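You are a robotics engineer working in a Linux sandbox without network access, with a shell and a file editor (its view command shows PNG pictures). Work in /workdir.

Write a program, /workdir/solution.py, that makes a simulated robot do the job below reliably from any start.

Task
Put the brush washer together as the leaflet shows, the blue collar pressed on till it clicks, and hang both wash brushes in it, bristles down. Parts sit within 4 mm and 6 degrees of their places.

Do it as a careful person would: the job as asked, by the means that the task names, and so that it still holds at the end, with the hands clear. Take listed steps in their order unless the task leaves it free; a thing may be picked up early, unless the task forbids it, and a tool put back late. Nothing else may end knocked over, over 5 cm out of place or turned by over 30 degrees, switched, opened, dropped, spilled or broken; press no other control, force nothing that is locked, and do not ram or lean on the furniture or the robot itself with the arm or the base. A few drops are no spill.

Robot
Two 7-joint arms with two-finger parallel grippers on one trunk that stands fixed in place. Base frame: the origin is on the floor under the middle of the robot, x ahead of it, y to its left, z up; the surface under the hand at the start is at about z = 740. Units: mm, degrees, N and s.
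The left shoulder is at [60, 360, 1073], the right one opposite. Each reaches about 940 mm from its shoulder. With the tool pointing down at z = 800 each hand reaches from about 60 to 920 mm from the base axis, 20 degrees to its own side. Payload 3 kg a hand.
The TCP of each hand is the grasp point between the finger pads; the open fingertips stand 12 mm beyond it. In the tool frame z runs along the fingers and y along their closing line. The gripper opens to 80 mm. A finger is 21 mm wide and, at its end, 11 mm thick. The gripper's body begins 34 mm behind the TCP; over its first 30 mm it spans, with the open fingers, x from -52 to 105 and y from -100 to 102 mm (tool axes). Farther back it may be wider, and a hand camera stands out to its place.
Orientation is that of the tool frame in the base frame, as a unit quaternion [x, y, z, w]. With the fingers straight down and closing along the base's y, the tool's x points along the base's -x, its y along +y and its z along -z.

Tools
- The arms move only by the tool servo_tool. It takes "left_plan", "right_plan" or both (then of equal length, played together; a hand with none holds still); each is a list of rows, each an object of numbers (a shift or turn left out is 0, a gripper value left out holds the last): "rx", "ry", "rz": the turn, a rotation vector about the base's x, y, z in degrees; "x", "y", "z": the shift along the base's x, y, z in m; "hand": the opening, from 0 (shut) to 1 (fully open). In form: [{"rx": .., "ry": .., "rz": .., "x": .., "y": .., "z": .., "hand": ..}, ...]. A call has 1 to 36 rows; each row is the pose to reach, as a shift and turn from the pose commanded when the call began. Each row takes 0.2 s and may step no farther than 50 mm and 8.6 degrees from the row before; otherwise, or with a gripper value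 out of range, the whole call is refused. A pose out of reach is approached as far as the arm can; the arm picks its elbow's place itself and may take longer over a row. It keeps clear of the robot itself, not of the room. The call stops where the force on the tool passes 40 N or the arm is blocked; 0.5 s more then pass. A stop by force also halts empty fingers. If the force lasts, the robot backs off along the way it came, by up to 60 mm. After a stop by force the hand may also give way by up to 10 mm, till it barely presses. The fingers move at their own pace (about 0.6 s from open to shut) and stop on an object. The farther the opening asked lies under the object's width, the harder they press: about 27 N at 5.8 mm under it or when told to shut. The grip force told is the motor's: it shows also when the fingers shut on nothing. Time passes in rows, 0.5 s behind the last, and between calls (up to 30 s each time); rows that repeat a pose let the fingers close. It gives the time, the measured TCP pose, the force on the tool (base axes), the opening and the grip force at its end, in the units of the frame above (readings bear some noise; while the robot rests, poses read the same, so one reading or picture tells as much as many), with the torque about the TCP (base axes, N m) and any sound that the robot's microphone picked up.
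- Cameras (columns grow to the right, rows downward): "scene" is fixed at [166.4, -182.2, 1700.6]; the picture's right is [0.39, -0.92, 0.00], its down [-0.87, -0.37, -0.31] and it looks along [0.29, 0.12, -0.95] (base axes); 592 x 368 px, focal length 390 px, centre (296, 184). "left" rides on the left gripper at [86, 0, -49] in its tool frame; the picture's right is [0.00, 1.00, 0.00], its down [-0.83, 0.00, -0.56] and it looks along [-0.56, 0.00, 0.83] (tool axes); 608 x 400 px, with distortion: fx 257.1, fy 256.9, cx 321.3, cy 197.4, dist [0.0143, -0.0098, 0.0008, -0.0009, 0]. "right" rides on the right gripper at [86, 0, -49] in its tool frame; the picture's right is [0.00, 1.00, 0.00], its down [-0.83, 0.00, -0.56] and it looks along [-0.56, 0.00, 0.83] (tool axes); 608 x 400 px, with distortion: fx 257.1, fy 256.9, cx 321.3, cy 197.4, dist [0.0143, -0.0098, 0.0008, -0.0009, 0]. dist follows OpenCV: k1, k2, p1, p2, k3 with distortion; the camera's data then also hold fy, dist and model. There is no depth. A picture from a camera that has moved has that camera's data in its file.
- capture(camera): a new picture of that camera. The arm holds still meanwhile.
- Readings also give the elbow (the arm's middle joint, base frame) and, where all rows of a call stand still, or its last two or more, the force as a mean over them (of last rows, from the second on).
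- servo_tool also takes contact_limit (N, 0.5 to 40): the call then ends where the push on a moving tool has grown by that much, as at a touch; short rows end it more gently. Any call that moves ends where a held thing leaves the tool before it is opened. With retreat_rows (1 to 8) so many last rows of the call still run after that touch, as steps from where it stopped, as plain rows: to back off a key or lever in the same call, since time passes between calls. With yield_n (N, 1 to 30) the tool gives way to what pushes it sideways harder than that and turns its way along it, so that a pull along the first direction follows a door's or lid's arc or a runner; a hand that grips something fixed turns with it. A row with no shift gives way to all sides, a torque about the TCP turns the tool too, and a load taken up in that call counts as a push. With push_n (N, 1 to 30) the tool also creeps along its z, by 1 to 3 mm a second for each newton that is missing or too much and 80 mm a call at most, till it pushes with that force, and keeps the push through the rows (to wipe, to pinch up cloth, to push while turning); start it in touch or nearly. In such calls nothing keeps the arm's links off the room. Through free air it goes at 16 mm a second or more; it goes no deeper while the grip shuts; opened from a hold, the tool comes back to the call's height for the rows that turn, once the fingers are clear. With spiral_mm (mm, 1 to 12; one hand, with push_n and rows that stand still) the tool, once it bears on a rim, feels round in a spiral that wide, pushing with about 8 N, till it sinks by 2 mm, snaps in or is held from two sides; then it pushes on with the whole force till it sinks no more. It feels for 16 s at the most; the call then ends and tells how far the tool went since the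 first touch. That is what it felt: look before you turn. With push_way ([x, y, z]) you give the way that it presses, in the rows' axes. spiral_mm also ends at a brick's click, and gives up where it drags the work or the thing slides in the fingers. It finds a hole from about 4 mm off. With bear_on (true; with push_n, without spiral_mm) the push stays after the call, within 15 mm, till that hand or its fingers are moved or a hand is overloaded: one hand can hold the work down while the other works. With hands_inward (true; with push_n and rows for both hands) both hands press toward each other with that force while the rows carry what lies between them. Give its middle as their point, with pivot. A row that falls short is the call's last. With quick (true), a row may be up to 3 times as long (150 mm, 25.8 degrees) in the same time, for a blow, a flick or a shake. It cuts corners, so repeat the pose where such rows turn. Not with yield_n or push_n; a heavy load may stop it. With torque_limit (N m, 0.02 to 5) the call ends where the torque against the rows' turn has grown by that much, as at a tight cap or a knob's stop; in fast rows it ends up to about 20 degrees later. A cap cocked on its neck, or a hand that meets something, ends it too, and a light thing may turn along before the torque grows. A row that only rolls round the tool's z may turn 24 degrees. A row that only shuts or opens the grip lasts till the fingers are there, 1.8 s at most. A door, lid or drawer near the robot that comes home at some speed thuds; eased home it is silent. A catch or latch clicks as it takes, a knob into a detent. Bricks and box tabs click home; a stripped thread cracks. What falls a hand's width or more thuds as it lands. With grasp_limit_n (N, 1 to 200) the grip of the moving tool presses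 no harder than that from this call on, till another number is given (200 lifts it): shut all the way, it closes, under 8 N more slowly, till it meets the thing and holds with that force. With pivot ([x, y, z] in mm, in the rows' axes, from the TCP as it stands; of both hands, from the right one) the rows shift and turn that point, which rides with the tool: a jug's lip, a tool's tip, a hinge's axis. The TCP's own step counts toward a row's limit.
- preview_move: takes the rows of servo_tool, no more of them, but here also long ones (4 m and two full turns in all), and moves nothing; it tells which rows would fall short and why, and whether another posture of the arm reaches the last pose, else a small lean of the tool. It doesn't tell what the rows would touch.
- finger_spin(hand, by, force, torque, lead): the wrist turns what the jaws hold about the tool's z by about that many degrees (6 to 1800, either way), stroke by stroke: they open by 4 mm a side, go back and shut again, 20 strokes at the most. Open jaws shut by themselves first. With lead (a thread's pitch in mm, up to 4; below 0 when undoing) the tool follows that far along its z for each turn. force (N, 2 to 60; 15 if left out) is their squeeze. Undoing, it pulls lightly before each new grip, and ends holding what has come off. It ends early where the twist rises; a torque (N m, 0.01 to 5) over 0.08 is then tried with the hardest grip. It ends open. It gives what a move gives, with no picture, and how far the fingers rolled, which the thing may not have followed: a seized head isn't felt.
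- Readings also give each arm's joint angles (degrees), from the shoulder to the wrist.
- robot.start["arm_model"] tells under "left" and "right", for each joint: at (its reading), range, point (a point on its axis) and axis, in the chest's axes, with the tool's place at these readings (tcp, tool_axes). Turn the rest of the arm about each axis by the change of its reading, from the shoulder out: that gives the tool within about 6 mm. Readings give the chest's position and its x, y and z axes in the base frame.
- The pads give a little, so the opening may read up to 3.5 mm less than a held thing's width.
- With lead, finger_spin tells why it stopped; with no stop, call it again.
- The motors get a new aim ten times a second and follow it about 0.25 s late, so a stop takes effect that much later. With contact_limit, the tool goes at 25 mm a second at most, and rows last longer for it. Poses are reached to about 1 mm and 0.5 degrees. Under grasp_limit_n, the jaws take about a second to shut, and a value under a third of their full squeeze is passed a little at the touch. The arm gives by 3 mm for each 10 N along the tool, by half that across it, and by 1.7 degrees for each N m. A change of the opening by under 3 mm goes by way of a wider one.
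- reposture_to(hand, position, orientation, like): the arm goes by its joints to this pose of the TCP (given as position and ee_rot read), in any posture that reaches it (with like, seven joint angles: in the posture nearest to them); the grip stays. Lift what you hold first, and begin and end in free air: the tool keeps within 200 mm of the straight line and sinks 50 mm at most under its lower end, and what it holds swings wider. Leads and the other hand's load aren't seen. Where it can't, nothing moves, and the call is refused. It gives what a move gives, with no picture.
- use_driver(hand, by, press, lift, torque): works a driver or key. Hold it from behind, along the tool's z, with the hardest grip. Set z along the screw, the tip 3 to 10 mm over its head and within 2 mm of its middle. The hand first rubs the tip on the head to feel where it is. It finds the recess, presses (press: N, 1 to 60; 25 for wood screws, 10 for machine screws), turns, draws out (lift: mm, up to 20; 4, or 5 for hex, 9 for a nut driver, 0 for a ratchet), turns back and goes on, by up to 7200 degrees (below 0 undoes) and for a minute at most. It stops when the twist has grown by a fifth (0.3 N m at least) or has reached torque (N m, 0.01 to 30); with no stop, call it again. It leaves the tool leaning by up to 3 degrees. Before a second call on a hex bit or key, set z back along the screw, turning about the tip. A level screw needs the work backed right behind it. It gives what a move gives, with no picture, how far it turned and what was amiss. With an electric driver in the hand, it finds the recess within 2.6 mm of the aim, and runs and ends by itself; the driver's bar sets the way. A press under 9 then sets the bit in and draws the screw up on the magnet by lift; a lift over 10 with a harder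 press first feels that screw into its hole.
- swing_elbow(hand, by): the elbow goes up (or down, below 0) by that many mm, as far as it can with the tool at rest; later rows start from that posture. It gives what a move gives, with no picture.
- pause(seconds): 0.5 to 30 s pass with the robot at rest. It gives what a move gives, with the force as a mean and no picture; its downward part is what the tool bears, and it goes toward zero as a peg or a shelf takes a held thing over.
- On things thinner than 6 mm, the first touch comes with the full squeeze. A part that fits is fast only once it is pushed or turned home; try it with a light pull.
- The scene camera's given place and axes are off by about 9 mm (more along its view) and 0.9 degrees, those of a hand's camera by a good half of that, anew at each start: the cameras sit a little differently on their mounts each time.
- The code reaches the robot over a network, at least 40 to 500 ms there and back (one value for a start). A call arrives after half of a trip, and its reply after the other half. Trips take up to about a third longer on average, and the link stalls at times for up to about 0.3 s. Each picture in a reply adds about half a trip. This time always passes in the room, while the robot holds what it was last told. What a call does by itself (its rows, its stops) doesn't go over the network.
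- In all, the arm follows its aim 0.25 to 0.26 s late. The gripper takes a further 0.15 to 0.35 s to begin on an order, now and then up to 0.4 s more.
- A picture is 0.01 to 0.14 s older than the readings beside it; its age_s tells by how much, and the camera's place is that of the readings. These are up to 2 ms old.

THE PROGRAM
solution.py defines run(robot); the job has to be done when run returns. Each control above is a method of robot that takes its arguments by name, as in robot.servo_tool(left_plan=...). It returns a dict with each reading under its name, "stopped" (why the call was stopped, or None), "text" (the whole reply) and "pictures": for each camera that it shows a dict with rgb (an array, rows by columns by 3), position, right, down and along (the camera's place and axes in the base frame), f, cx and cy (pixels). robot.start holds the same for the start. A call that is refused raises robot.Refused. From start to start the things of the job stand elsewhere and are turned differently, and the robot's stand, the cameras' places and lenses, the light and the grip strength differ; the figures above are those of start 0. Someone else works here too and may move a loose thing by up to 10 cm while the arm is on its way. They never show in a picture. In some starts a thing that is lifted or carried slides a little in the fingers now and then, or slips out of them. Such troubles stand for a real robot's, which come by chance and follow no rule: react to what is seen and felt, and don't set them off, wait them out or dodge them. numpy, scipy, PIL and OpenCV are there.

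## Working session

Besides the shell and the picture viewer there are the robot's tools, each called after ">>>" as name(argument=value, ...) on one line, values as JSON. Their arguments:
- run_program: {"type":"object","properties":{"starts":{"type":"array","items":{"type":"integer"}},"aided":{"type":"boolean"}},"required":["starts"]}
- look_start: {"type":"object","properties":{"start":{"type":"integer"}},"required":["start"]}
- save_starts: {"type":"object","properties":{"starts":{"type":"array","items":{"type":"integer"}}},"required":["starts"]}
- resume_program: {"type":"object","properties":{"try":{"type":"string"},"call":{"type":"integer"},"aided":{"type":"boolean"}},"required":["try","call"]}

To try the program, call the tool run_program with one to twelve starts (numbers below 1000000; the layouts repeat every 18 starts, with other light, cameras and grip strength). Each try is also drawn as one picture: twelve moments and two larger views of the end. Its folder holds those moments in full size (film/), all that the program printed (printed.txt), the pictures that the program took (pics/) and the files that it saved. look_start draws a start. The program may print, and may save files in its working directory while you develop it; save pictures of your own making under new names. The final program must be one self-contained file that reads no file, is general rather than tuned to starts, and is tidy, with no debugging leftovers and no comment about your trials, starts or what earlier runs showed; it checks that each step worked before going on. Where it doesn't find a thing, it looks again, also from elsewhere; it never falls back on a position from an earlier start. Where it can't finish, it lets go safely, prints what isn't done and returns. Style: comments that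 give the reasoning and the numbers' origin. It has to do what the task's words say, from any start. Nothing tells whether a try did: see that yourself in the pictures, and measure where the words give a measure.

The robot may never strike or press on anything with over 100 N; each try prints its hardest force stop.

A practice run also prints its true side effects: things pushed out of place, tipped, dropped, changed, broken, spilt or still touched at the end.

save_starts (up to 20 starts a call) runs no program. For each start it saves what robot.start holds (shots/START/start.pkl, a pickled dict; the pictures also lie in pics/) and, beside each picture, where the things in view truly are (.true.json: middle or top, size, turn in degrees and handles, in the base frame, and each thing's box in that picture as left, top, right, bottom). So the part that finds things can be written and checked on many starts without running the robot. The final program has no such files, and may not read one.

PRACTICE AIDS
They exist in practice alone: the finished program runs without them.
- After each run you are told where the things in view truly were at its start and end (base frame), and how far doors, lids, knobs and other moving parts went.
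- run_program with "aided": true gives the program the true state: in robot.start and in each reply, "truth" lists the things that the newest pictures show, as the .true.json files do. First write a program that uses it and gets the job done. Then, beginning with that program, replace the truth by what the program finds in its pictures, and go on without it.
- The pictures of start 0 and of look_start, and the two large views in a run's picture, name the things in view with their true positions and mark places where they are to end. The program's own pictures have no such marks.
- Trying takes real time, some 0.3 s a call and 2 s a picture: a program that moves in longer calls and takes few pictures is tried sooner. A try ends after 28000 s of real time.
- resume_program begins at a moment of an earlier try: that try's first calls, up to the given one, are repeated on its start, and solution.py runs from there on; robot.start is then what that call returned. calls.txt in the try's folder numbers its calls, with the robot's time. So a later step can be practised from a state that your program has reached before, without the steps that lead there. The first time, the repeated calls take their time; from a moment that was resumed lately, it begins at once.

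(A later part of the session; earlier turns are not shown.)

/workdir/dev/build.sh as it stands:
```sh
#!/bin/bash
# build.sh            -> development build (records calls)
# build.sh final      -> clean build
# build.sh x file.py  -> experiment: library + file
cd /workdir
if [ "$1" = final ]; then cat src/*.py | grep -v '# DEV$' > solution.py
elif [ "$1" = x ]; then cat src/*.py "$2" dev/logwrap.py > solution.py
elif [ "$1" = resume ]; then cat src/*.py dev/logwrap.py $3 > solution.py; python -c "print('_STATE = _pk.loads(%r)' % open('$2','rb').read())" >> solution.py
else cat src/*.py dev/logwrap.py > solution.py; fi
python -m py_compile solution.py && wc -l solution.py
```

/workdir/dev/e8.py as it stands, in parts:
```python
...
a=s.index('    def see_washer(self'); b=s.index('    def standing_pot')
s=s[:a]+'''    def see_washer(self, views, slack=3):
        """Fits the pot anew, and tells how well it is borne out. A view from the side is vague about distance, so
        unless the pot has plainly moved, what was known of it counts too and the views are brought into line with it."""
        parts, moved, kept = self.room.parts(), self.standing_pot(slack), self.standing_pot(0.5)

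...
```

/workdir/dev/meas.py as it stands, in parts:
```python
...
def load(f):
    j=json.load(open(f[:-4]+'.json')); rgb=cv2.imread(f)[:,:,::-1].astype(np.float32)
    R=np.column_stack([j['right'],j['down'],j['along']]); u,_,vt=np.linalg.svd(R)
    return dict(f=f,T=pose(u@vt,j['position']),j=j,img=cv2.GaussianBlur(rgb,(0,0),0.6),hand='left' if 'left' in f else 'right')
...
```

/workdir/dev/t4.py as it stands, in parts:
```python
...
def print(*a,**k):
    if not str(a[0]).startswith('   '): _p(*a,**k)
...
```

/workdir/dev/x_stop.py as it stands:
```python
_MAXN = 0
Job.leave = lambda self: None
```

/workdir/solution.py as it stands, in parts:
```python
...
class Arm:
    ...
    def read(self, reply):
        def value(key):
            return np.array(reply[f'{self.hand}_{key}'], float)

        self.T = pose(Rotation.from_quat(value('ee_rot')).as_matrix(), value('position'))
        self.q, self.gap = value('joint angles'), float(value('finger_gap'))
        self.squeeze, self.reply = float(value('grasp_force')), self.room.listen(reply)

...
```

```bash
cd /workdir; python - <<'E'
import ast,re,collections
src=open('solution.py').read(); t=ast.parse(src)
names=set()
for n in ast.walk(t):
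    if isinstance(n,(ast.FunctionDef,ast.ClassDef)): names.add(n.name)
    elif isinstance(n,ast.Name) and isinstance(n.ctx,ast.Store): names.add(n.id)
    elif isinstance(n,ast.Attribute) and isinstance(n.ctx,ast.Store): names.add(n.attr)
    elif isinstance(n,(ast.Import,ast.ImportFrom)): names|={(a.asname or a.name) for a in n.names}
words=collections.Counter(re.findall(r'\w+',src))
print([n for n in names if words[n]<2])
# undefined globals
import builtins,symtable
import importlib.util
spec=importlib.util.spec_from_file_location('s','solution.py'); m=importlib.util.module_from_spec(spec); spec.loader.exec_module(m)
def walk(tb):
    for s in tb.get_symbols():
        if s.is_global() and s.is_referenced() and not hasattr(m,s.get_name()) and not hasattr(builtins,s.get_name()): print('undefined',s.get_name(),tb.get_name())
    for c in tb.get_children(): walk(c)
walk(symtable.symtable(src,'s','exec'))
# unused locals
for f in ast.walk(t):
    if isinstance(f,ast.FunctionDef):
        st={n.id for n in ast.walk(f) if isinstance(n,ast.Name) and isinstance(n.ctx,ast.Store)}|{a.arg for a in f.args.args}
        ld={n.id for n in ast.walk(f) if isinstance(n,ast.Name) and isinstance(n.ctx,ast.Load)}
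        u=st-ld-{'_','self'}
        if u: print(f.name,u)
E
grep -n -E "open\(|truth|pickle|\.json|time\.sleep" solution.py; md5sum solution.py; cp solution.py dev/final_1.py
```

```text
[]
undefined name top
undefined x top
undefined z top
undefined side top
undefined solids top
undefined points top
undefined tip top
undefined lo top
undefined hi top
first_hit {'eye'}
de7dcd78844389564f1d529a9dabaa69  solution.py
```

>>> run_program(starts=[126,127,128,129,130,131,132,133,134,135,136,137])

```text
start 126: the program ran to its end; ended at 467 s after 197 calls; force stops 0; side effects: none; picture: runs/039_start126/film.png
truly, at the start (base frame, mm): washer pot middle [480.0, -82.0, 789.0], turned 158.0 degrees; scrub sieve middle [404.0, 193.0, 783.0], turned -23.0 degrees; square post middle [595.0, -62.0, 764.0], turned 101.0 degrees; brush hanger middle [627.0, -254.0, 764.0], turned -46.0 degrees; green wash brush middle [435.0, -262.0, 765.0], turned -90.0 degrees; yellow wash brush middle [435.0, -197.0, 765.0], turned -90.0 degrees; splash collar middle [566.0, 155.0, 763.0], turned -107.0 degrees; brush washer leaflet middle [832.0, -86.0, 873.0], turned -85.0 degrees; brush washer board middle [485.0, -67.0, 753.0], turned -90.0 degrees
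truly, at the end (base frame, mm): washer pot middle [479.0, -82.0, 789.0], turned 158.0 degrees; scrub sieve middle [490.0, -88.0, 805.0], turned 12.0 degrees; square post middle [434.0, -64.0, 831.0], turned -112.0 degrees; brush hanger middle [472.0, -80.0, 886.0], turned 158.0 degrees; green wash brush middle [506.0, -93.0, 878.0], turned -157.0 degrees; yellow wash brush middle [475.0, -81.0, 879.0], turned -36.0 degrees; splash collar middle [490.0, -87.0, 832.0], turned -98.0 degrees
The brush washer is put together, with both brushes in it.

start 127: the program ran to its end; ended at 447 s after 183 calls; force stops 0; side effects: none; picture: runs/039_start127/film.png
truly, at the start (base frame, mm): washer pot middle [659.0, 125.0, 789.0], turned 92.0 degrees; scrub sieve middle [612.0, 327.0, 789.0], turned 94.0 degrees; square post middle [765.0, 95.0, 764.0], turned -94.0 degrees; brush hanger middle [539.0, 14.0, 764.0], turned 168.0 degrees; green wash brush middle [606.0, -105.0, 765.0], turned -90.0 degrees; yellow wash brush middle [606.0, -40.0, 765.0], turned -90.0 degrees; splash collar middle [794.0, 318.0, 761.0], turned -34.0 degrees; brush washer board middle [655.0, 90.0, 753.0], turned -90.0 degrees
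truly, at the end (base frame, mm): washer pot middle [658.0, 125.0, 789.0], turned 92.0 degrees; scrub sieve middle [660.0, 113.0, 805.0], turned 36.0 degrees; square post middle [657.0, 174.0, 831.0], turned 2.0 degrees; brush hanger middle [658.0, 133.0, 886.0], turned 92.0 degrees; green wash brush middle [660.0, 95.0, 878.0], turned 167.0 degrees; yellow wash brush middle [658.0, 130.0, 879.0], turned 165.0 degrees; splash collar middle [659.0, 113.0, 832.0], turned -61.0 degrees
The brush washer is put together, with both brushes in it.

start 128: the program ran to its end; ended at 669 s after 266 calls; force stops 0; side effects: none; picture: runs/039_start128/film.png
truly, at the start (base frame, mm): washer pot middle [435.0, -13.0, 789.0], turned -30.0 degrees; scrub sieve middle [479.0, 200.0, 793.0], turned 123.0 degrees; square post middle [660.0, 5.0, 764.0], turned -13.0 degrees; brush hanger middle [504.0, -287.0, 759.0], turned -73.0 degrees; green wash brush middle [504.0, -199.0, 765.0], turned -89.0 degrees; yellow wash brush middle [503.0, -134.0, 765.0], turned -89.0 degrees; splash collar middle [642.0, 255.0, 761.0], turned 132.0 degrees; brush washer board middle [550.0, -2.0, 753.0], turned -89.0 degrees; brush washer leaflet middle [870.0, 84.0, 873.0], turned -99.0 degrees
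truly, at the end (base frame, mm): washer pot middle [435.0, -13.0, 789.0], turned -30.0 degrees; scrub sieve middle [425.0, -7.0, 805.0], turned 94.0 degrees; square post middle [478.0, -37.0, 831.0], turned 150.0 degrees; brush hanger middle [442.0, -16.0, 886.0], turned -30.0 degrees; green wash brush middle [410.0, 1.0, 878.0], turned 8.0 degrees; yellow wash brush middle [440.0, -15.0, 879.0], turned -44.0 degrees; splash collar middle [425.0, -7.0, 832.0], turned 91.0 degrees
sieve: the sieve is not where it was
hanger: the hanger has slipped out of the fingers
hanger: the hanger has slipped out of the fingers
The brush washer is put together, with both brushes in it.

start 129: the program ran to its end; ended at 486 s after 180 calls; force stops 0; side effects: none; picture: runs/039_start129/film.png
truly, at the start (base frame, mm): washer pot middle [657.0, 103.0, 789.0], turned 98.0 degrees; scrub sieve middle [493.0, 206.0, 789.0], turned -163.0 degrees; square post middle [764.0, 120.0, 764.0], turned 101.0 degrees; brush hanger middle [605.0, -189.0, 753.0], turned -28.0 degrees; green wash brush middle [601.0, -78.0, 765.0], turned -91.0 degrees; yellow wash brush middle [603.0, -13.0, 765.0], turned -91.0 degrees; splash collar middle [789.0, 361.0, 760.0], turned -77.0 degrees; brush washer board middle [654.0, 117.0, 753.0], turned -91.0 degrees; brush washer leaflet middle [993.0, -31.0, 873.0], turned -89.0 degrees
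truly, at the end (base frame, mm): washer pot middle [657.0, 103.0, 789.0], turned 98.0 degrees; scrub sieve middle [658.0, 91.0, 805.0], turned 79.0 degrees; square post middle [650.0, 151.0, 831.0], turned -82.0 degrees; brush hanger middle [655.0, 111.0, 886.0], turned 98.0 degrees; green wash brush middle [661.0, 75.0, 878.0], turned 175.0 degrees; yellow wash brush middle [655.0, 107.0, 879.0], turned 173.0 degrees; splash collar middle [658.0, 92.0, 832.0], turned -98.0 degrees
The brush washer is put together, with both brushes in it.

start 130: the program ran to its end; ended at 550 s after 212 calls; force stops 0; side effects: none; picture: runs/039_start130/film.png
truly, at the start (base frame, mm): washer pot middle [474.0, 87.0, 789.0], turned -17.0 degrees; scrub sieve middle [440.0, 278.0, 789.0], turned -33.0 degrees; square post middle [706.0, 83.0, 764.0], turned -6.0 degrees; brush hanger middle [723.0, -56.0, 764.0], turned 138.0 degrees; green wash brush middle [538.0, -110.0, 765.0], turned -93.0 degrees; yellow wash brush middle [541.0, -45.0, 765.0], turned -93.0 degrees; splash collar middle [701.0, 303.0, 763.0], turned -156.0 degrees; brush washer leaflet middle [916.0, -17.0, 873.0], turned -97.0 degrees; brush washer board middle [596.0, 83.0, 753.0], turned -93.0 degrees
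truly, at the end (base frame, mm): washer pot middle [474.0, 87.0, 789.0], turned -17.0 degrees; scrub sieve middle [464.0, 89.0, 805.0], turned -35.0 degrees; brush hanger middle [482.0, 84.0, 886.0], turned -17.0 degrees; green wash brush middle [446.0, 96.0, 878.0], turned 75.0 degrees; yellow wash brush middle [478.0, 85.0, 879.0], turned 28.0 degrees; splash collar middle [463.0, 90.0, 832.0], turned 163.0 degrees
The brush washer is put together, with both brushes in it.

start 131: the program ran to its end; ended at 471 s after 201 calls; force stops 0; side effects: none; picture: runs/039_start131/film.png
truly, at the start (base frame, mm): washer pot middle [521.0, 91.0, 789.0], turned -66.0 degrees; scrub sieve middle [419.0, 306.0, 785.0], turned -149.0 degrees; square post middle [702.0, 83.0, 764.0], turned -10.0 degrees; brush hanger middle [793.0, 26.0, 753.0], turned -86.0 degrees; green wash brush middle [541.0, -117.0, 765.0], turned -90.0 degrees; yellow wash brush middle [542.0, -52.0, 765.0], turned -90.0 degrees; splash collar middle [703.0, 332.0, 761.0], turned 65.0 degrees; brush washer board middle [592.0, 78.0, 753.0], turned -90.0 degrees
truly, at the end (base frame, mm): washer pot middle [521.0, 91.0, 789.0], turned -66.0 degrees; scrub sieve middle [516.0, 100.0, 805.0], turned -168.0 degrees; square post middle [541.0, 46.0, 831.0], turned 114.0 degrees; brush hanger middle [525.0, 83.0, 886.0], turned -66.0 degrees; green wash brush middle [509.0, 118.0, 878.0], turned -111.0 degrees; yellow wash brush middle [523.0, 86.0, 879.0], turned 7.0 degrees; splash collar middle [517.0, 101.0, 832.0], turned 19.0 degrees
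The brush washer is put together, with both brushes in it.

start 132: the program ran to its end; ended at 505 s after 199 calls; force stops 0; side effects: none; picture: runs/039_start132/film.png
truly, at the start (base frame, mm): washer pot middle [561.0, 22.0, 789.0], turned 12.0 degrees; scrub sieve middle [569.0, 201.0, 793.0], turned 66.0 degrees; square post middle [765.0, -5.0, 764.0], turned -19.0 degrees; brush hanger middle [578.0, -301.0, 753.0], turned 48.0 degrees; green wash brush middle [606.0, -206.0, 765.0], turned -90.0 degrees; yellow wash brush middle [606.0, -141.0, 765.0], turned -90.0 degrees; splash collar middle [783.0, 214.0, 762.0], turned 104.0 degrees; brush washer board middle [655.0, -10.0, 753.0], turned -90.0 degrees
truly, at the end (base frame, mm): washer pot middle [561.0, 22.0, 789.0], turned 12.0 degrees; scrub sieve middle [551.0, 20.0, 805.0], turned 47.0 degrees; square post middle [609.0, 33.0, 831.0], turned 102.0 degrees; brush hanger middle [569.0, 24.0, 886.0], turned 12.0 degrees; green wash brush middle [532.0, 15.0, 878.0], turned 29.0 degrees; yellow wash brush middle [567.0, 24.0, 879.0], turned 28.0 degrees; splash collar middle [550.0, 20.0, 832.0], turned 75.0 degrees
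The brush washer is put together, with both brushes in it.

start 133: the program ran to its end; ended at 535 s after 201 calls; force stops 0; side effects: none; picture: runs/039_start133/film.png
truly, at the start (base frame, mm): washer pot middle [419.0, 100.0, 789.0], turned -166.0 degrees; scrub sieve middle [463.0, 384.0, 785.0], turned 133.0 degrees; square post middle [656.0, 134.0, 764.0], turned 7.0 degrees; brush hanger middle [722.0, -60.0, 753.0], turned -92.0 degrees; green wash brush middle [494.0, -65.0, 765.0], turned -91.0 degrees; yellow wash brush middle [495.0, 0.0, 765.0], turned -91.0 degrees; splash collar middle [590.0, 345.0, 763.0], turned -113.0 degrees; brush washer board middle [546.0, 130.0, 753.0], turned -91.0 degrees
truly, at the end (base frame, mm): washer pot middle [419.0, 100.0, 789.0], turned -166.0 degrees; scrub sieve middle [430.0, 102.0, 805.0], turned 57.0 degrees; square post middle [372.0, 88.0, 831.0], turned 104.0 degrees; brush hanger middle [411.0, 98.0, 886.0], turned -166.0 degrees; green wash brush middle [448.0, 107.0, 878.0], turned -49.0 degrees; yellow wash brush middle [414.0, 100.0, 879.0], turned 119.0 degrees; splash collar middle [430.0, 102.0, 832.0], turned -166.0 degrees
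The brush washer is put together, with both brushes in it.

start 134: the program ran to its end; ended at 447 s after 175 calls; force stops 0; side effects: none; picture: runs/039_start134/film.png
truly, at the start (base frame, mm): washer pot middle [501.0, 44.0, 789.0], turned -75.0 degrees; scrub sieve middle [326.0, -33.0, 785.0], turned -16.0 degrees; square post middle [615.0, 30.0, 764.0], turned -65.0 degrees; brush hanger middle [678.0, 89.0, 762.0], turned 127.0 degrees; green wash brush middle [460.0, -175.0, 765.0], turned -89.0 degrees; yellow wash brush middle [459.0, -110.0, 765.0], turned -89.0 degrees; splash collar middle [425.0, 246.0, 763.0], turned -127.0 degrees; brush washer board middle [505.0, 22.0, 753.0], turned -89.0 degrees; brush washer leaflet middle [851.0, 80.0, 873.0], turned -91.0 degrees
truly, at the end (base frame, mm): washer pot middle [501.0, 44.0, 789.0], turned -75.0 degrees; scrub sieve middle [498.0, 56.0, 805.0], turned -23.0 degrees; square post middle [513.0, -3.0, 831.0], turned 105.0 degrees; brush hanger middle [503.0, 37.0, 886.0], turned -75.0 degrees; green wash brush middle [493.0, 73.0, 878.0], turned -42.0 degrees; yellow wash brush middle [501.0, 40.0, 879.0], turned -12.0 degrees; splash collar middle [498.0, 56.0, 832.0], turned -144.0 degrees
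The brush washer is put together, with both brushes in it.

start 135: the program ran to its end; ended at 616 s after 209 calls; force stops 0; side effects: none; picture: runs/039_start135/film.png
truly, at the start (base frame, mm): washer pot middle [463.0, 98.0, 789.0], turned -101.0 degrees; scrub sieve middle [417.0, 266.0, 793.0], turned 145.0 degrees; square post middle [662.0, 68.0, 764.0], turned -20.0 degrees; brush hanger middle [597.0, 83.0, 764.0], turned 43.0 degrees; green wash brush middle [500.0, -131.0, 765.0], turned -91.0 degrees; yellow wash brush middle [501.0, -66.0, 765.0], turned -91.0 degrees; splash collar middle [621.0, 309.0, 763.0], turned 50.0 degrees; brush washer board middle [552.0, 64.0, 753.0], turned -91.0 degrees; brush washer leaflet middle [871.0, 30.0, 873.0], turned -84.0 degrees
truly, at the end (base frame, mm): washer pot middle [463.0, 98.0, 789.0], turned -101.0 degrees; scrub sieve middle [465.0, 110.0, 805.0], turned 148.0 degrees; square post middle [453.0, 50.0, 831.0], turned 169.0 degrees; brush hanger middle [461.0, 90.0, 886.0], turned -101.0 degrees; green wash brush middle [468.0, 128.0, 878.0], turned -71.0 degrees; yellow wash brush middle [463.0, 94.0, 879.0], turned -54.0 degrees; splash collar middle [465.0, 110.0, 832.0], turned -48.0 degrees
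sieve: the sieve has slipped out of the fingers
post: the post has slipped out of the fingers
post: the post is not where it was
The brush washer is put together, with both brushes in it.

start 136: the program ran to its end; ended at 452 s after 189 calls; force stops 0; side effects: none; picture: runs/039_start136/film.png
truly, at the start (base frame, mm): washer pot middle [573.0, 64.0, 789.0], turned -7.0 degrees; scrub sieve middle [533.0, 221.0, 793.0], turned 135.0 degrees; square post middle [701.0, 33.0, 764.0], turned -48.0 degrees; brush hanger middle [735.0, -98.0, 764.0], turned -134.0 degrees; green wash brush middle [549.0, -173.0, 765.0], turned -88.0 degrees; yellow wash brush middle [546.0, -108.0, 765.0], turned -88.0 degrees; splash collar middle [693.0, 225.0, 763.0], turned 18.0 degrees; brush washer board middle [591.0, 24.0, 753.0], turned -88.0 degrees
truly, at the end (base frame, mm): washer pot middle [573.0, 64.0, 789.0], turned -7.0 degrees; scrub sieve middle [562.0, 66.0, 805.0], turned 103.0 degrees; square post middle [621.0, 58.0, 831.0], turned 83.0 degrees; brush hanger middle [581.0, 63.0, 886.0], turned -7.0 degrees; green wash brush middle [543.0, 68.0, 878.0], turned 105.0 degrees; yellow wash brush middle [578.0, 63.0, 879.0], turned -4.0 degrees; splash collar middle [561.0, 65.0, 832.0], turned 6.0 degrees
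The brush washer is put together, with both brushes in it.

start 137: the program ran to its end; ended at 456 s after 188 calls; force stops 0; side effects: none; picture: runs/039_start137/film.png
truly, at the start (base frame, mm): washer pot middle [570.0, -42.0, 789.0], turned 85.0 degrees; scrub sieve middle [400.0, 134.0, 789.0], turned -42.0 degrees; square post middle [663.0, -6.0, 764.0], turned 120.0 degrees; brush hanger middle [661.0, -262.0, 762.0], turned -36.0 degrees; green wash brush middle [497.0, -201.0, 765.0], turned -92.0 degrees; yellow wash brush middle [499.0, -136.0, 765.0], turned -92.0 degrees; splash collar middle [677.0, 240.0, 761.0], turned -25.0 degrees; brush washer board middle [553.0, -7.0, 753.0], turned -92.0 degrees
truly, at the end (base frame, mm): washer pot middle [570.0, -43.0, 789.0], turned 85.0 degrees; scrub sieve middle [568.0, -55.0, 805.0], turned -41.0 degrees; square post middle [574.0, 6.0, 831.0], turned -95.0 degrees; brush hanger middle [570.0, -35.0, 886.0], turned 85.0 degrees; green wash brush middle [568.0, -72.0, 878.0], turned -135.0 degrees; yellow wash brush middle [569.0, -38.0, 879.0], turned -146.0 degrees; splash collar middle [568.0, -54.0, 832.0], turned -60.0 degrees
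The brush washer is put together, with both brushes in it.
```

View /workdir/runs/039_start130/film.png

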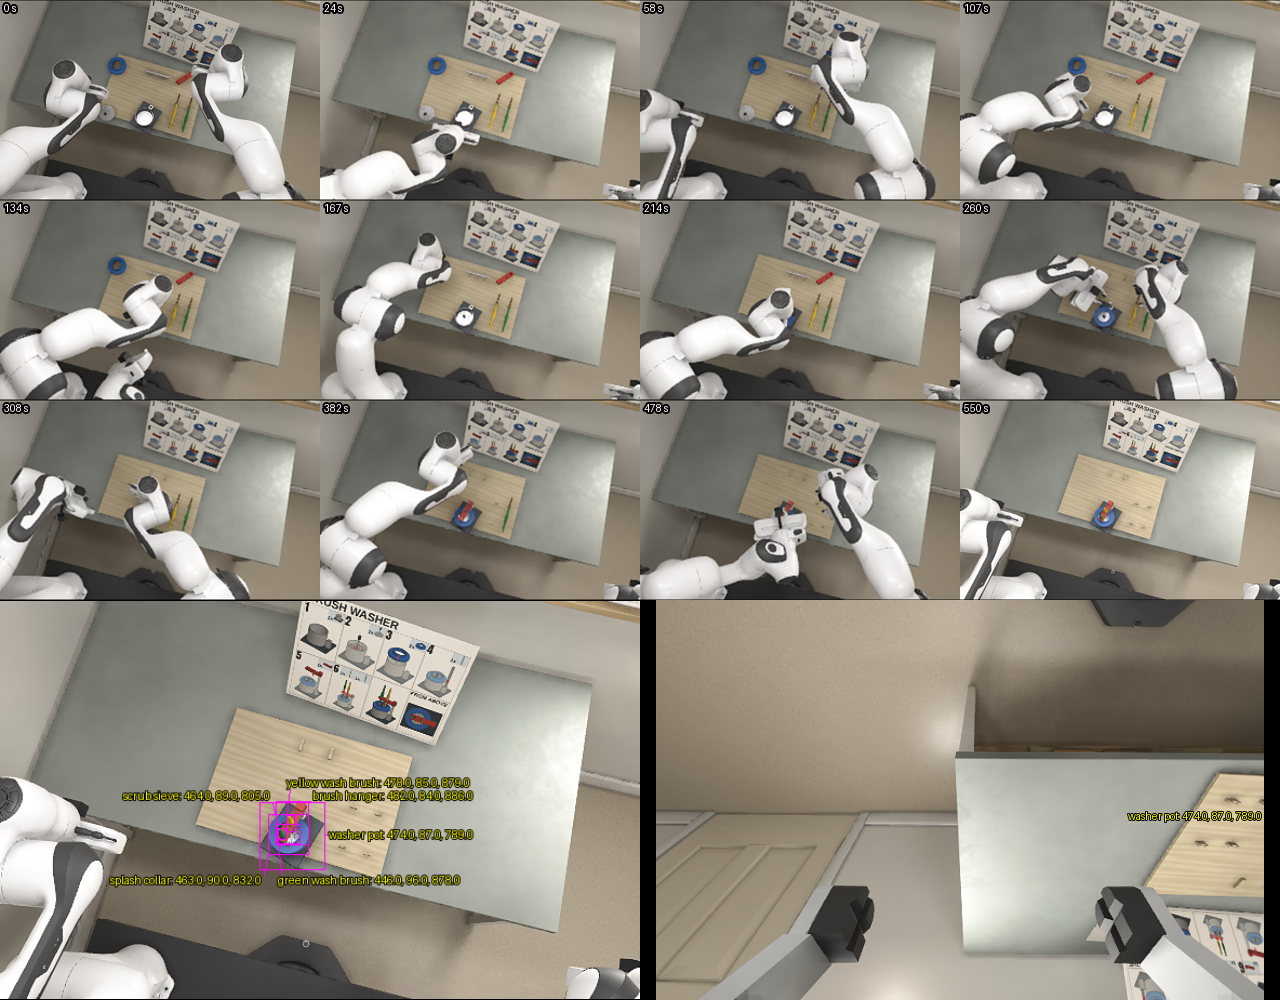

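```bash
cd /workdir; ls runs/039_start130; head -5 runs/039_start130/calls.txt; for d in runs/039_start*; do echo $d $(grep -c -i -E "snap|click" $d/calls.txt) $(grep -c -i -E "pop|thud" $d/calls.txt); done; cat runs/039_start130/printed.txt
```

```text
calls.txt
film
film.png
pics
printed.txt
solution.py
1 3.0 s servo_tool
2 3.1 s capture
3 5.4 s servo_tool
4 5.5 s capture
5 15.1 s servo_tool
runs/039_start126 0 0
runs/039_start127 0 0
runs/039_start128 0 0
runs/039_start129 0 0
runs/039_start130 0 0
runs/039_start131 0 0
runs/039_start132 0 0
runs/039_start133 0 0
runs/039_start134 0 0
runs/039_start135 0 0
runs/039_start136 0 0
runs/039_start137 0 0
The brush washer is put together, with both brushes in it.
```

```bash
cd /workdir; ls runs/039_start130/pics | grep png | tail -4; cat dev/logwrap.py | head -70; ls runs/038_start114; python - <<'E'
from PIL import Image
import glob
ims=[]
for s in range(126,138):
    f=sorted(glob.glob(f'/workdir/runs/039_start{s}/pics/*.png'))
    im=Image.open(f[-2]).convert('RGB'); w,h=im.size
    ims.append(im.crop((w//2-100,40,w//2+130,330)).resize((322,406),Image.LANCZOS))
W=Image.new('RGB',(322*6,406*2))
for i,im in enumerate(ims): W.paste(im,(322*(i%6),406*(i//6)))
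W.save('/workdir/dev/final_sheet.png')
E
```

```text
236_left.png
239_left.png
243_left.png
246_left.png


# ---- development only: record all calls for replay
import pickle as _pk, time as _tm, traceback as _tb
np.set_printoptions(suppress=True, linewidth=170, precision=2)
_run = run
import builtins as _b
_LOG = open('log.txt', 'w')
def print(*a, **k):
    _b.print(*a, **k, file=_LOG, flush=True)
    if not str(a[0]).startswith((' ', '--', '!!', 'calib')): _b.print(*a, **k)
class _Rec:
    def __init__(s, r):
        s._r = r; s.start = dict(_STATE['start'], **r.start) if _STATE else r.start; s.Refused = r.Refused; s.log = [('start', {}, s._slim(s.start))]
    def _slim(s, d):
        d = dict(d)
        if d.get('pictures'):
            d['pictures'] = {k: dict(p, rgb=cv2.imencode('.png', np.asarray(p['rgb'], np.uint8))[1]) for k, p in d['pictures'].items()}
        return d
    def __getattr__(s, n):
        def f(**kw):
            try: d = getattr(s._r, n)(**kw)
            except s.Refused as e:
                s.log.append((n, kw, {'refused': str(e)})); print('   [refused]', n, str(e)[:200]); raise
            s.log.append((n, kw, s._slim(d))); return d
        return f
def run(robot):
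    r = _Rec(robot); globals()['_R'] = r; t = _tm.time()
    try: _run(r)
    finally:
        _pk.dump(r.log, open('calls.pkl', 'wb')); print('calls', len(r.log), 'pictures', sum(l[0] == 'capture' for l in r.log), 'real %.0f cpu %.0f' % (_tm.time() - t, _tm.process_time()))
_STATE = None
def _checkpoint(job):
    n = len(_R.log) - 1 + (_STATE or {}).get('n', 0)
    print('-- call', n, 'clock', job.arms[0].reply.get('clock'), 'cpu %.0f' % _tm.process_time(), job.fitted)
    _pk.dump(dict(n=n, things={k: t.T for k, t in job.things.items()}, mounts=[a.mount.T for a in job.arms], fitted=list(job.fitted), doubted=set(job.doubted), loads=[(a.load, a.hold, a.width) for a in job.arms],
                  start={k: v for k, v in _R.start.items() if k != 'pictures'}), open('state_%d.pkl' % n, 'wb'))
def _setback(job):
    print('!! setback at call', len(_R.log) - 1, [(a.hand, a.load, a.gap, a.T[:3, 3]) for a in job.arms], job.doubted)
    globals()['_N'] = globals().get('_N', 0) + 1
    if _N > _MAXN: job.TRIES = 0
_MAXN = 10
def _restore(job):
    if _STATE:
        job.things.update({k: lying(k, T) for k, T in _STATE['things'].items()}); job.fitted += _STATE['fitted']; job.surveyed = True; job.room.latched = 'collar' in job.fitted; job.doubted.update(_STATE.get('doubted', ()))
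        for a, T, l in zip(job.arms, _STATE['mounts'], _STATE['loads']): a.mount.T = T; a.load, a.hold, a.width = l
def _extra(arm):
    return {k: (v[:150] if isinstance(v, str) else v) for k, v in arm.reply.items() if k not in ('text', 'pictures', 'clock', 'truth', 'stopped', 'stops so far') and not k.startswith(('left_', 'right_', 'chest')) and 'allow' not in k}
calls.pkl
calls.txt
film
film.png
log.txt
pics
printed.txt
solution.py
state_0.pkl
state_108.pkl
state_125.pkl
state_138.pkl
state_147.pkl
state_160.pkl
state_175.pkl
state_23.pkl
state_37.pkl
state_46.pkl
state_60.pkl
state_71.pkl
state_84.pkl
state_96.pkl
```

View /workdir/dev/final_sheet.png

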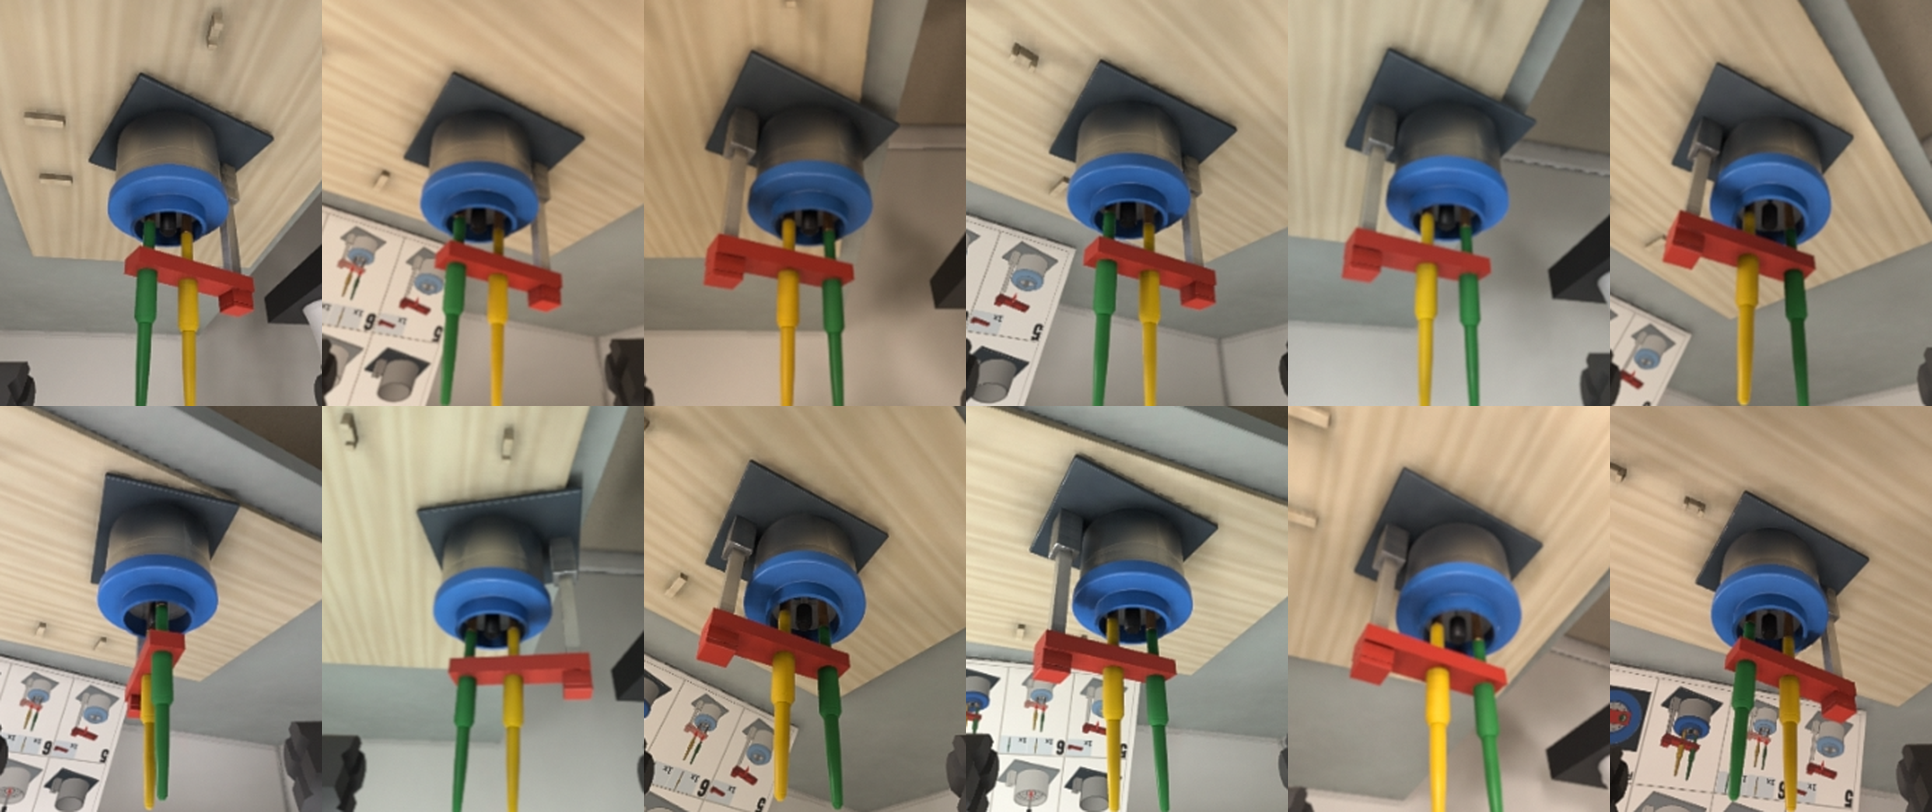

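```bash
cd /workdir; python - <<'E'
import pickle,glob,re
for d in sorted(glob.glob('runs/038_start*')):
    log=pickle.load(open(d+'/calls.pkl','rb'))
    print(d,[s for _,_,r in log for s in re.findall('snap|pop',str(r.get('heard')))])
E
diff <(grep -v '# DEV$' runs/038_start114/solution.py | head -2055) solution.py && echo same code; md5sum solution.py
```

```text
runs/038_start114 ['snap']
runs/038_start115 ['snap']
runs/038_start116 ['snap']
runs/038_start117 ['snap']
runs/038_start118 ['snap']
runs/038_start119 ['snap']
runs/038_start120 ['snap']
runs/038_start121 ['snap']
runs/038_start122 ['snap']
runs/038_start123 ['snap']
runs/038_start124 ['snap']
runs/038_start125 ['snap']
same code
de7dcd78844389564f1d529a9dabaa69  solution.py
```

>>> run_program(starts=[138,139,140,141,142,143])

```text
start 138: the program ran to its end; ended at 452 s after 188 calls; force stops 0; side effects: none; picture: runs/040_start138/film.png
truly, at the start (base frame, mm): washer pot middle [542.0, 151.0, 789.0], turned 132.0 degrees; scrub sieve middle [474.0, 381.0, 789.0], turned -2.0 degrees; square post middle [656.0, 144.0, 764.0], turned -98.0 degrees; brush hanger middle [658.0, -35.0, 764.0], turned 55.0 degrees; green wash brush middle [497.0, -57.0, 765.0], turned -90.0 degrees; yellow wash brush middle [497.0, 8.0, 765.0], turned -90.0 degrees; splash collar middle [632.0, 366.0, 763.0], turned -23.0 degrees; brush washer board middle [546.0, 139.0, 753.0], turned -90.0 degrees; brush washer leaflet middle [863.0, 67.0, 873.0], turned -93.0 degrees
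truly, at the end (base frame, mm): washer pot middle [542.0, 151.0, 789.0], turned 132.0 degrees; scrub sieve middle [549.0, 143.0, 805.0], turned -100.0 degrees; square post middle [509.0, 187.0, 831.0], turned -138.0 degrees; brush hanger middle [536.0, 157.0, 886.0], turned 132.0 degrees; green wash brush middle [562.0, 129.0, 878.0], turned -143.0 degrees; yellow wash brush middle [538.0, 155.0, 879.0], turned -121.0 degrees; splash collar middle [549.0, 142.0, 832.0], turned -60.0 degrees
The brush washer is put together, with both brushes in it.

start 139: the program ran to its end; ended at 572 s after 208 calls; force stops 0; side effects: none; picture: runs/040_start139/film.png
truly, at the start (base frame, mm): washer pot middle [442.0, 88.0, 789.0], turned 86.0 degrees; scrub sieve middle [384.0, 249.0, 790.0], turned -95.0 degrees; square post middle [658.0, 82.0, 764.0], turned -16.0 degrees; brush hanger middle [636.0, -189.0, 753.0], turned 2.0 degrees; green wash brush middle [504.0, -124.0, 765.0], turned -88.0 degrees; yellow wash brush middle [502.0, -59.0, 765.0], turned -88.0 degrees; splash collar middle [690.0, 305.0, 760.0], turned 108.0 degrees; brush washer board middle [548.0, 73.0, 753.0], turned -88.0 degrees
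truly, at the end (base frame, mm): washer pot middle [442.0, 88.0, 789.0], turned 86.0 degrees; scrub sieve middle [442.0, 77.0, 805.0], turned -59.0 degrees; square post middle [445.0, 137.0, 831.0], turned -94.0 degrees; brush hanger middle [442.0, 96.0, 886.0], turned 86.0 degrees; green wash brush middle [439.0, 58.0, 878.0], turned -145.0 degrees; yellow wash brush middle [443.0, 92.0, 879.0], turned -140.0 degrees; splash collar middle [441.0, 76.0, 832.0], turned 113.0 degrees
green: the green is not seen in its place
The brush washer is put together, with both brushes in it.

start 140: the program ran to its end; ended at 687 s after 233 calls; force stops 0; side effects: none; picture: runs/040_start140/film.png
truly, at the start (base frame, mm): washer pot middle [509.0, 47.0, 789.0], turned -50.0 degrees; scrub sieve middle [581.0, 296.0, 790.0], turned -122.0 degrees; square post middle [713.0, 57.0, 764.0], turned 0.0 degrees; brush hanger middle [595.0, -175.0, 764.0], turned 3.0 degrees; green wash brush middle [537.0, -129.0, 765.0], turned -95.0 degrees; yellow wash brush middle [542.0, -65.0, 765.0], turned -95.0 degrees; splash collar middle [742.0, 205.0, 763.0], turned 131.0 degrees; brush washer board middle [603.0, 61.0, 753.0], turned -95.0 degrees
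truly, at the end (base frame, mm): washer pot middle [509.0, 47.0, 789.0], turned -50.0 degrees; scrub sieve middle [503.0, 57.0, 805.0], turned 158.0 degrees; square post middle [541.0, 10.0, 831.0], turned -140.0 degrees; brush hanger middle [515.0, 41.0, 886.0], turned -50.0 degrees; green wash brush middle [491.0, 69.0, 878.0], turned -18.0 degrees; yellow wash brush middle [512.0, 44.0, 879.0], turned -38.0 degrees; splash collar middle [502.0, 56.0, 832.0], turned 112.0 degrees
post: the post has slipped out of the fingers
post: the post has slipped out of the fingers
The brush washer is put together, with both brushes in it.

start 141: the program ran to its end; ended at 502 s after 215 calls; force stops 0; side effects: none; picture: runs/040_start141/film.png
truly, at the start (base frame, mm): washer pot middle [549.0, 38.0, 789.0], turned -95.0 degrees; scrub sieve middle [630.0, 277.0, 785.0], turned -87.0 degrees; square post middle [743.0, 17.0, 764.0], turned -15.0 degrees; brush hanger middle [675.0, -3.0, 764.0], turned -67.0 degrees; green wash brush middle [586.0, -185.0, 765.0], turned -90.0 degrees; yellow wash brush middle [585.0, -120.0, 765.0], turned -90.0 degrees; splash collar middle [775.0, 183.0, 763.0], turned 23.0 degrees; brush washer board middle [633.0, 11.0, 753.0], turned -90.0 degrees
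truly, at the end (base frame, mm): washer pot middle [549.0, 37.0, 789.0], turned -95.0 degrees; scrub sieve middle [550.0, 49.0, 805.0], turned 179.0 degrees; square post middle [545.0, -11.0, 831.0], turned 85.0 degrees; brush hanger middle [549.0, 29.0, 886.0], turned -95.0 degrees; green wash brush middle [553.0, 67.0, 878.0], turned -35.0 degrees; yellow wash brush middle [548.0, 33.0, 879.0], turned -50.0 degrees; splash collar middle [550.0, 49.0, 832.0], turned -3.0 degrees
collar: the collar has slipped out of the fingers
The brush washer is put together, with both brushes in it.

start 142: the program ran to its end; ended at 550 s after 225 calls; force stops 0; side effects: none; picture: runs/040_start142/film.png
truly, at the start (base frame, mm): washer pot middle [605.0, 11.0, 789.0], turned 41.0 degrees; scrub sieve middle [547.0, 184.0, 793.0], turned -156.0 degrees; square post middle [715.0, -20.0, 764.0], turned -85.0 degrees; brush hanger middle [770.0, -144.0, 761.0], turned -81.0 degrees; green wash brush middle [539.0, -206.0, 765.0], turned -95.0 degrees; yellow wash brush middle [545.0, -142.0, 765.0], turned -95.0 degrees; splash collar middle [668.0, 245.0, 760.0], turned -95.0 degrees; brush washer board middle [605.0, -16.0, 753.0], turned -95.0 degrees
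truly, at the end (base frame, mm): washer pot middle [605.0, 11.0, 789.0], turned 41.0 degrees; scrub sieve middle [595.0, 4.0, 805.0], turned 162.0 degrees; square post middle [642.0, 43.0, 831.0], turned 131.0 degrees; brush hanger middle [611.0, 16.0, 886.0], turned 41.0 degrees; green wash brush middle [582.0, -8.0, 878.0], turned 154.0 degrees; yellow wash brush middle [609.0, 15.0, 879.0], turned 176.0 degrees; splash collar middle [596.0, 3.0, 832.0], turned -133.0 degrees
post: the post is not where it was
The brush washer is put together, with both brushes in it.

start 143: the program ran to its end; ended at 1224 s after 194 calls; force stops 0; side effects: bw sieve on the floor; picture: runs/040_start143/film.png
truly, at the start (base frame, mm): washer pot middle [562.0, 20.0, 789.0], turned -168.0 degrees; scrub sieve middle [404.0, 132.0, 783.0], turned 1.0 degrees; square post middle [700.0, 58.0, 764.0], turned 54.0 degrees; brush hanger middle [723.0, -135.0, 764.0], turned 93.0 degrees; green wash brush middle [536.0, -139.0, 765.0], turned -91.0 degrees; yellow wash brush middle [537.0, -74.0, 765.0], turned -91.0 degrees; splash collar middle [707.0, 271.0, 763.0], turned -17.0 degrees; brush washer board middle [590.0, 55.0, 753.0], turned -91.0 degrees; brush washer leaflet middle [909.0, 143.0, 873.0], turned -84.0 degrees
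truly, at the end (base frame, mm): washer pot middle [562.0, 20.0, 789.0], turned -168.0 degrees; scrub sieve middle [155.0, 381.0, 23.0], turned -141.0 degrees; square post middle [700.0, 58.0, 764.0], turned 54.0 degrees; brush hanger middle [723.0, -135.0, 764.0], turned 93.0 degrees; green wash brush middle [536.0, -139.0, 765.0], turned -91.0 degrees; yellow wash brush middle [537.0, -74.0, 765.0], turned -91.0 degrees; splash collar middle [707.0, 271.0, 763.0], turned -17.0 degrees
sieve: the sieve has slipped out of the fingers
sieve: the sieve is not to be found
sieve: the sieve can be neither gripped nor dragged
sieve: the sieve is not to be found
Not done: sieve, collar, post, hanger, yellow, green, last look.
```

View /workdir/runs/040_start143/film.png

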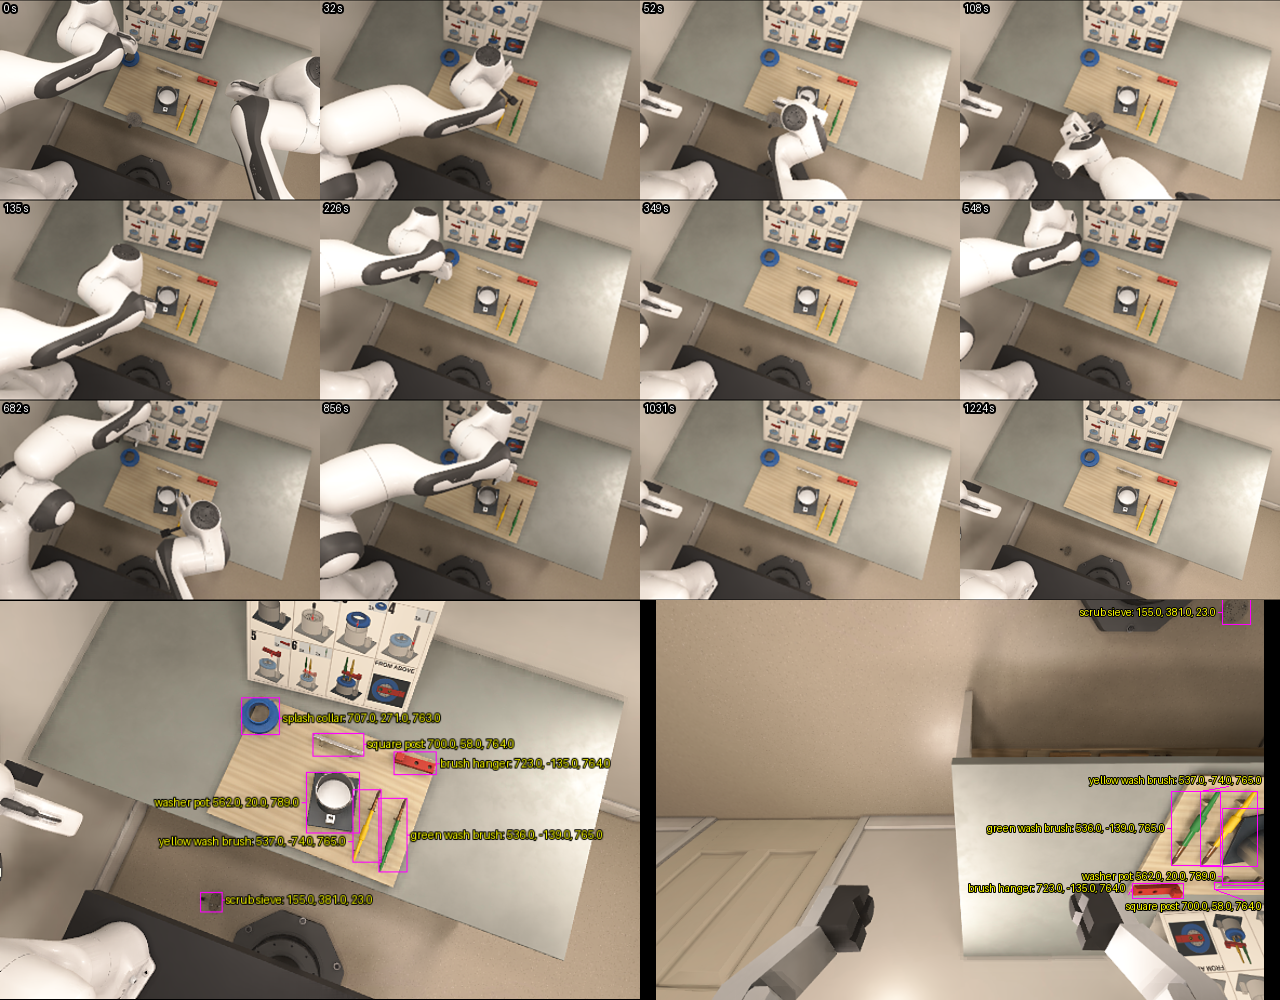

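```bash
cd /workdir; sed -n 15,60p runs/040_start143/calls.txt; ls runs/040_start143/pics | grep png | head -60 | tr '\n' ' '; ls runs/040_start143/film; cat dev/pic.py; cat dev/lg.py
```

```text
15 41.1 s servo_tool
16 46.3 s servo_tool
17 46.7 s capture
18 51.6 s servo_tool
19 54.2 s reposture_to
20 54.7 s capture
21 59.2 s servo_tool
22 59.7 s capture
23 64.1 s servo_tool
24 64.5 s capture
25 100.5 s servo_tool
26 100.9 s capture
27 104.5 s servo_tool
28 105.0 s capture
29 107.3 s servo_tool
30 111.6 s servo_tool
31 115.1 s servo_tool
32 121.4 s servo_tool
33 125.1 s servo_tool
34 125.5 s capture
35 130.6 s servo_tool
36 131.1 s capture
37 134.9 s servo_tool
38 135.3 s capture
39 166.5 s servo_tool
40 167.0 s capture
41 172.1 s servo_tool
42 172.6 s capture
43 176.6 s servo_tool
44 177.1 s capture
45 211.0 s servo_tool
46 211.5 s capture
47 218.2 s servo_tool
48 220.2 s reposture_to
49 220.6 s capture
50 225.5 s servo_tool
51 227.5 s reposture_to
52 228.0 s capture
53 257.1 s servo_tool
54 257.6 s capture
55 263.0 s servo_tool
56 263.4 s capture
57 267.5 s servo_tool
58 268.0 s capture
59 301.9 s servo_tool
60 302.4 s capture
000_left.png 000_right.png 000_scene.png 002_right.png 005_left.png 009_left.png 013_left.png 016_left.png 018_left.png 023_right.png 027_right.png 030_right.png 032_right.png 036_right.png 038_right.png 047_left.png 049_left.png 052_left.png 055_left.png 057_left.png 060_left.png 063_left.png 066_left.png 070_left.png 073_left.png 075_left.png 077_left.png 080_left.png 082_left.png 084_left.png 088_right.png 090_right.png 092_right.png 095_left.png 098_left.png 100_left.png 104_right.png 106_right.png 108_right.png 112_left.png 114_left.png 116_left.png 119_left.png 121_left.png 123_left.png 126_left.png 128_left.png 130_left.png 133_left.png 135_left.png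 137_left.png 141_right.png 143_right.png 145_right.png 148_left.png 151_left.png 153_left.png 156_left.png 159_left.png 161_left.png 00_0s.png
01_32s.png
02_52s.png
03_108s.png
04_135s.png
05_226s.png
06_349s.png
07_548s.png
08_682s.png
09_856s.png
10_1031s.png
11_1224s.png
# pic.py run scale cols call[:x,y,w,h] ...  -> dev/v.png
from off import *
log=load(sys.argv[1]); s=float(sys.argv[2]); cols=int(sys.argv[3]); ims=[]
for a in sys.argv[4:]:
    i,*c=a.split(':'); d=log[int(i)][2]; im=list(d['pictures'].values())[0]['rgb'][::-1,::-1,::-1]
    if c: x,y,w,h=map(int,c[0].split(',')); im=im[y:y+h,x:x+w]
    im=cv2.resize(im,None,fx=s,fy=s,interpolation=cv2.INTER_CUBIC if s>1 else cv2.INTER_AREA); cv2.putText(im,i,(4,16),0,0.55,(0,0,255),2); ims.append(im)
H=max(i.shape[0] for i in ims); W=max(i.shape[1] for i in ims)
ims=[cv2.copyMakeBorder(i,0,H-i.shape[0],0,W-i.shape[1],0) for i in ims]
while len(ims)%cols: ims.append(np.zeros_like(ims[0]))
cv2.imwrite('/workdir/dev/v.png',np.vstack([np.hstack(ims[i:i+cols]) for i in range(0,len(ims),cols)]))
from off import *
log=load(sys.argv[1]); a,b=int(sys.argv[2]),int(sys.argv[3])
for i,(n,kw,d) in list(enumerate(log))[a:b+1]:
    h=kw.get('hand') or kw.get('camera') or ('left' if 'left_plan' in kw else 'right')
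    print(i,n,h,{k:(len(v) if k.endswith('plan') else v) for k,v in kw.items() if k not in('position','orientation','like','hand','camera')},d.get('clock'),d.get(h+'_position'),'F',d.get(h+'_force'),'tq',d.get(h+'_torque'),'gap',d.get(h+'_finger_gap'),(d.get('stopped') or '')[:150],{k[:40]:str(v)[:100] for k,v in d.items() if k not in ('text','pictures','clock','stopped','taken','truth') and not k.startswith(('left_','right_','chest','stopped')) and 'allow' not in k} or '')
```

```bash
cd /workdir; cp -r src dev/src_bak9; sed -i 's/^_MAXN = 10/_MAXN = 0/' dev/logwrap.py; dev/build.sh; sed -i 's/^_MAXN = 0/_MAXN = 10/' dev/logwrap.py
```

```text
2138 solution.py
```

>>> run_program(starts=[143])

```text
start 143: the program ran to its end; ended at 513 s after 179 calls; force stops 0; side effects: none; picture: runs/041_start143/film.png
truly, at the start (base frame, mm): washer pot middle [562.0, 20.0, 789.0], turned -168.0 degrees; scrub sieve middle [404.0, 132.0, 783.0], turned 1.0 degrees; square post middle [700.0, 58.0, 764.0], turned 54.0 degrees; brush hanger middle [723.0, -135.0, 764.0], turned 93.0 degrees; green wash brush middle [536.0, -139.0, 765.0], turned -91.0 degrees; yellow wash brush middle [537.0, -74.0, 765.0], turned -91.0 degrees; splash collar middle [707.0, 271.0, 763.0], turned -17.0 degrees; brush washer board middle [590.0, 55.0, 753.0], turned -91.0 degrees; brush washer leaflet middle [909.0, 143.0, 873.0], turned -84.0 degrees
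truly, at the end (base frame, mm): washer pot middle [562.0, 20.0, 789.0], turned -168.0 degrees; scrub sieve middle [574.0, 23.0, 805.0], turned -70.0 degrees; square post middle [514.0, 11.0, 831.0], turned 12.0 degrees; brush hanger middle [554.0, 19.0, 886.0], turned -168.0 degrees; green wash brush middle [591.0, 26.0, 878.0], turned -147.0 degrees; yellow wash brush middle [556.0, 19.0, 879.0], turned -63.0 degrees; splash collar middle [573.0, 23.0, 832.0], turned -49.0 degrees
The brush washer is put together, with both brushes in it.
calls 180 pictures 72 real 508 cpu 148
```

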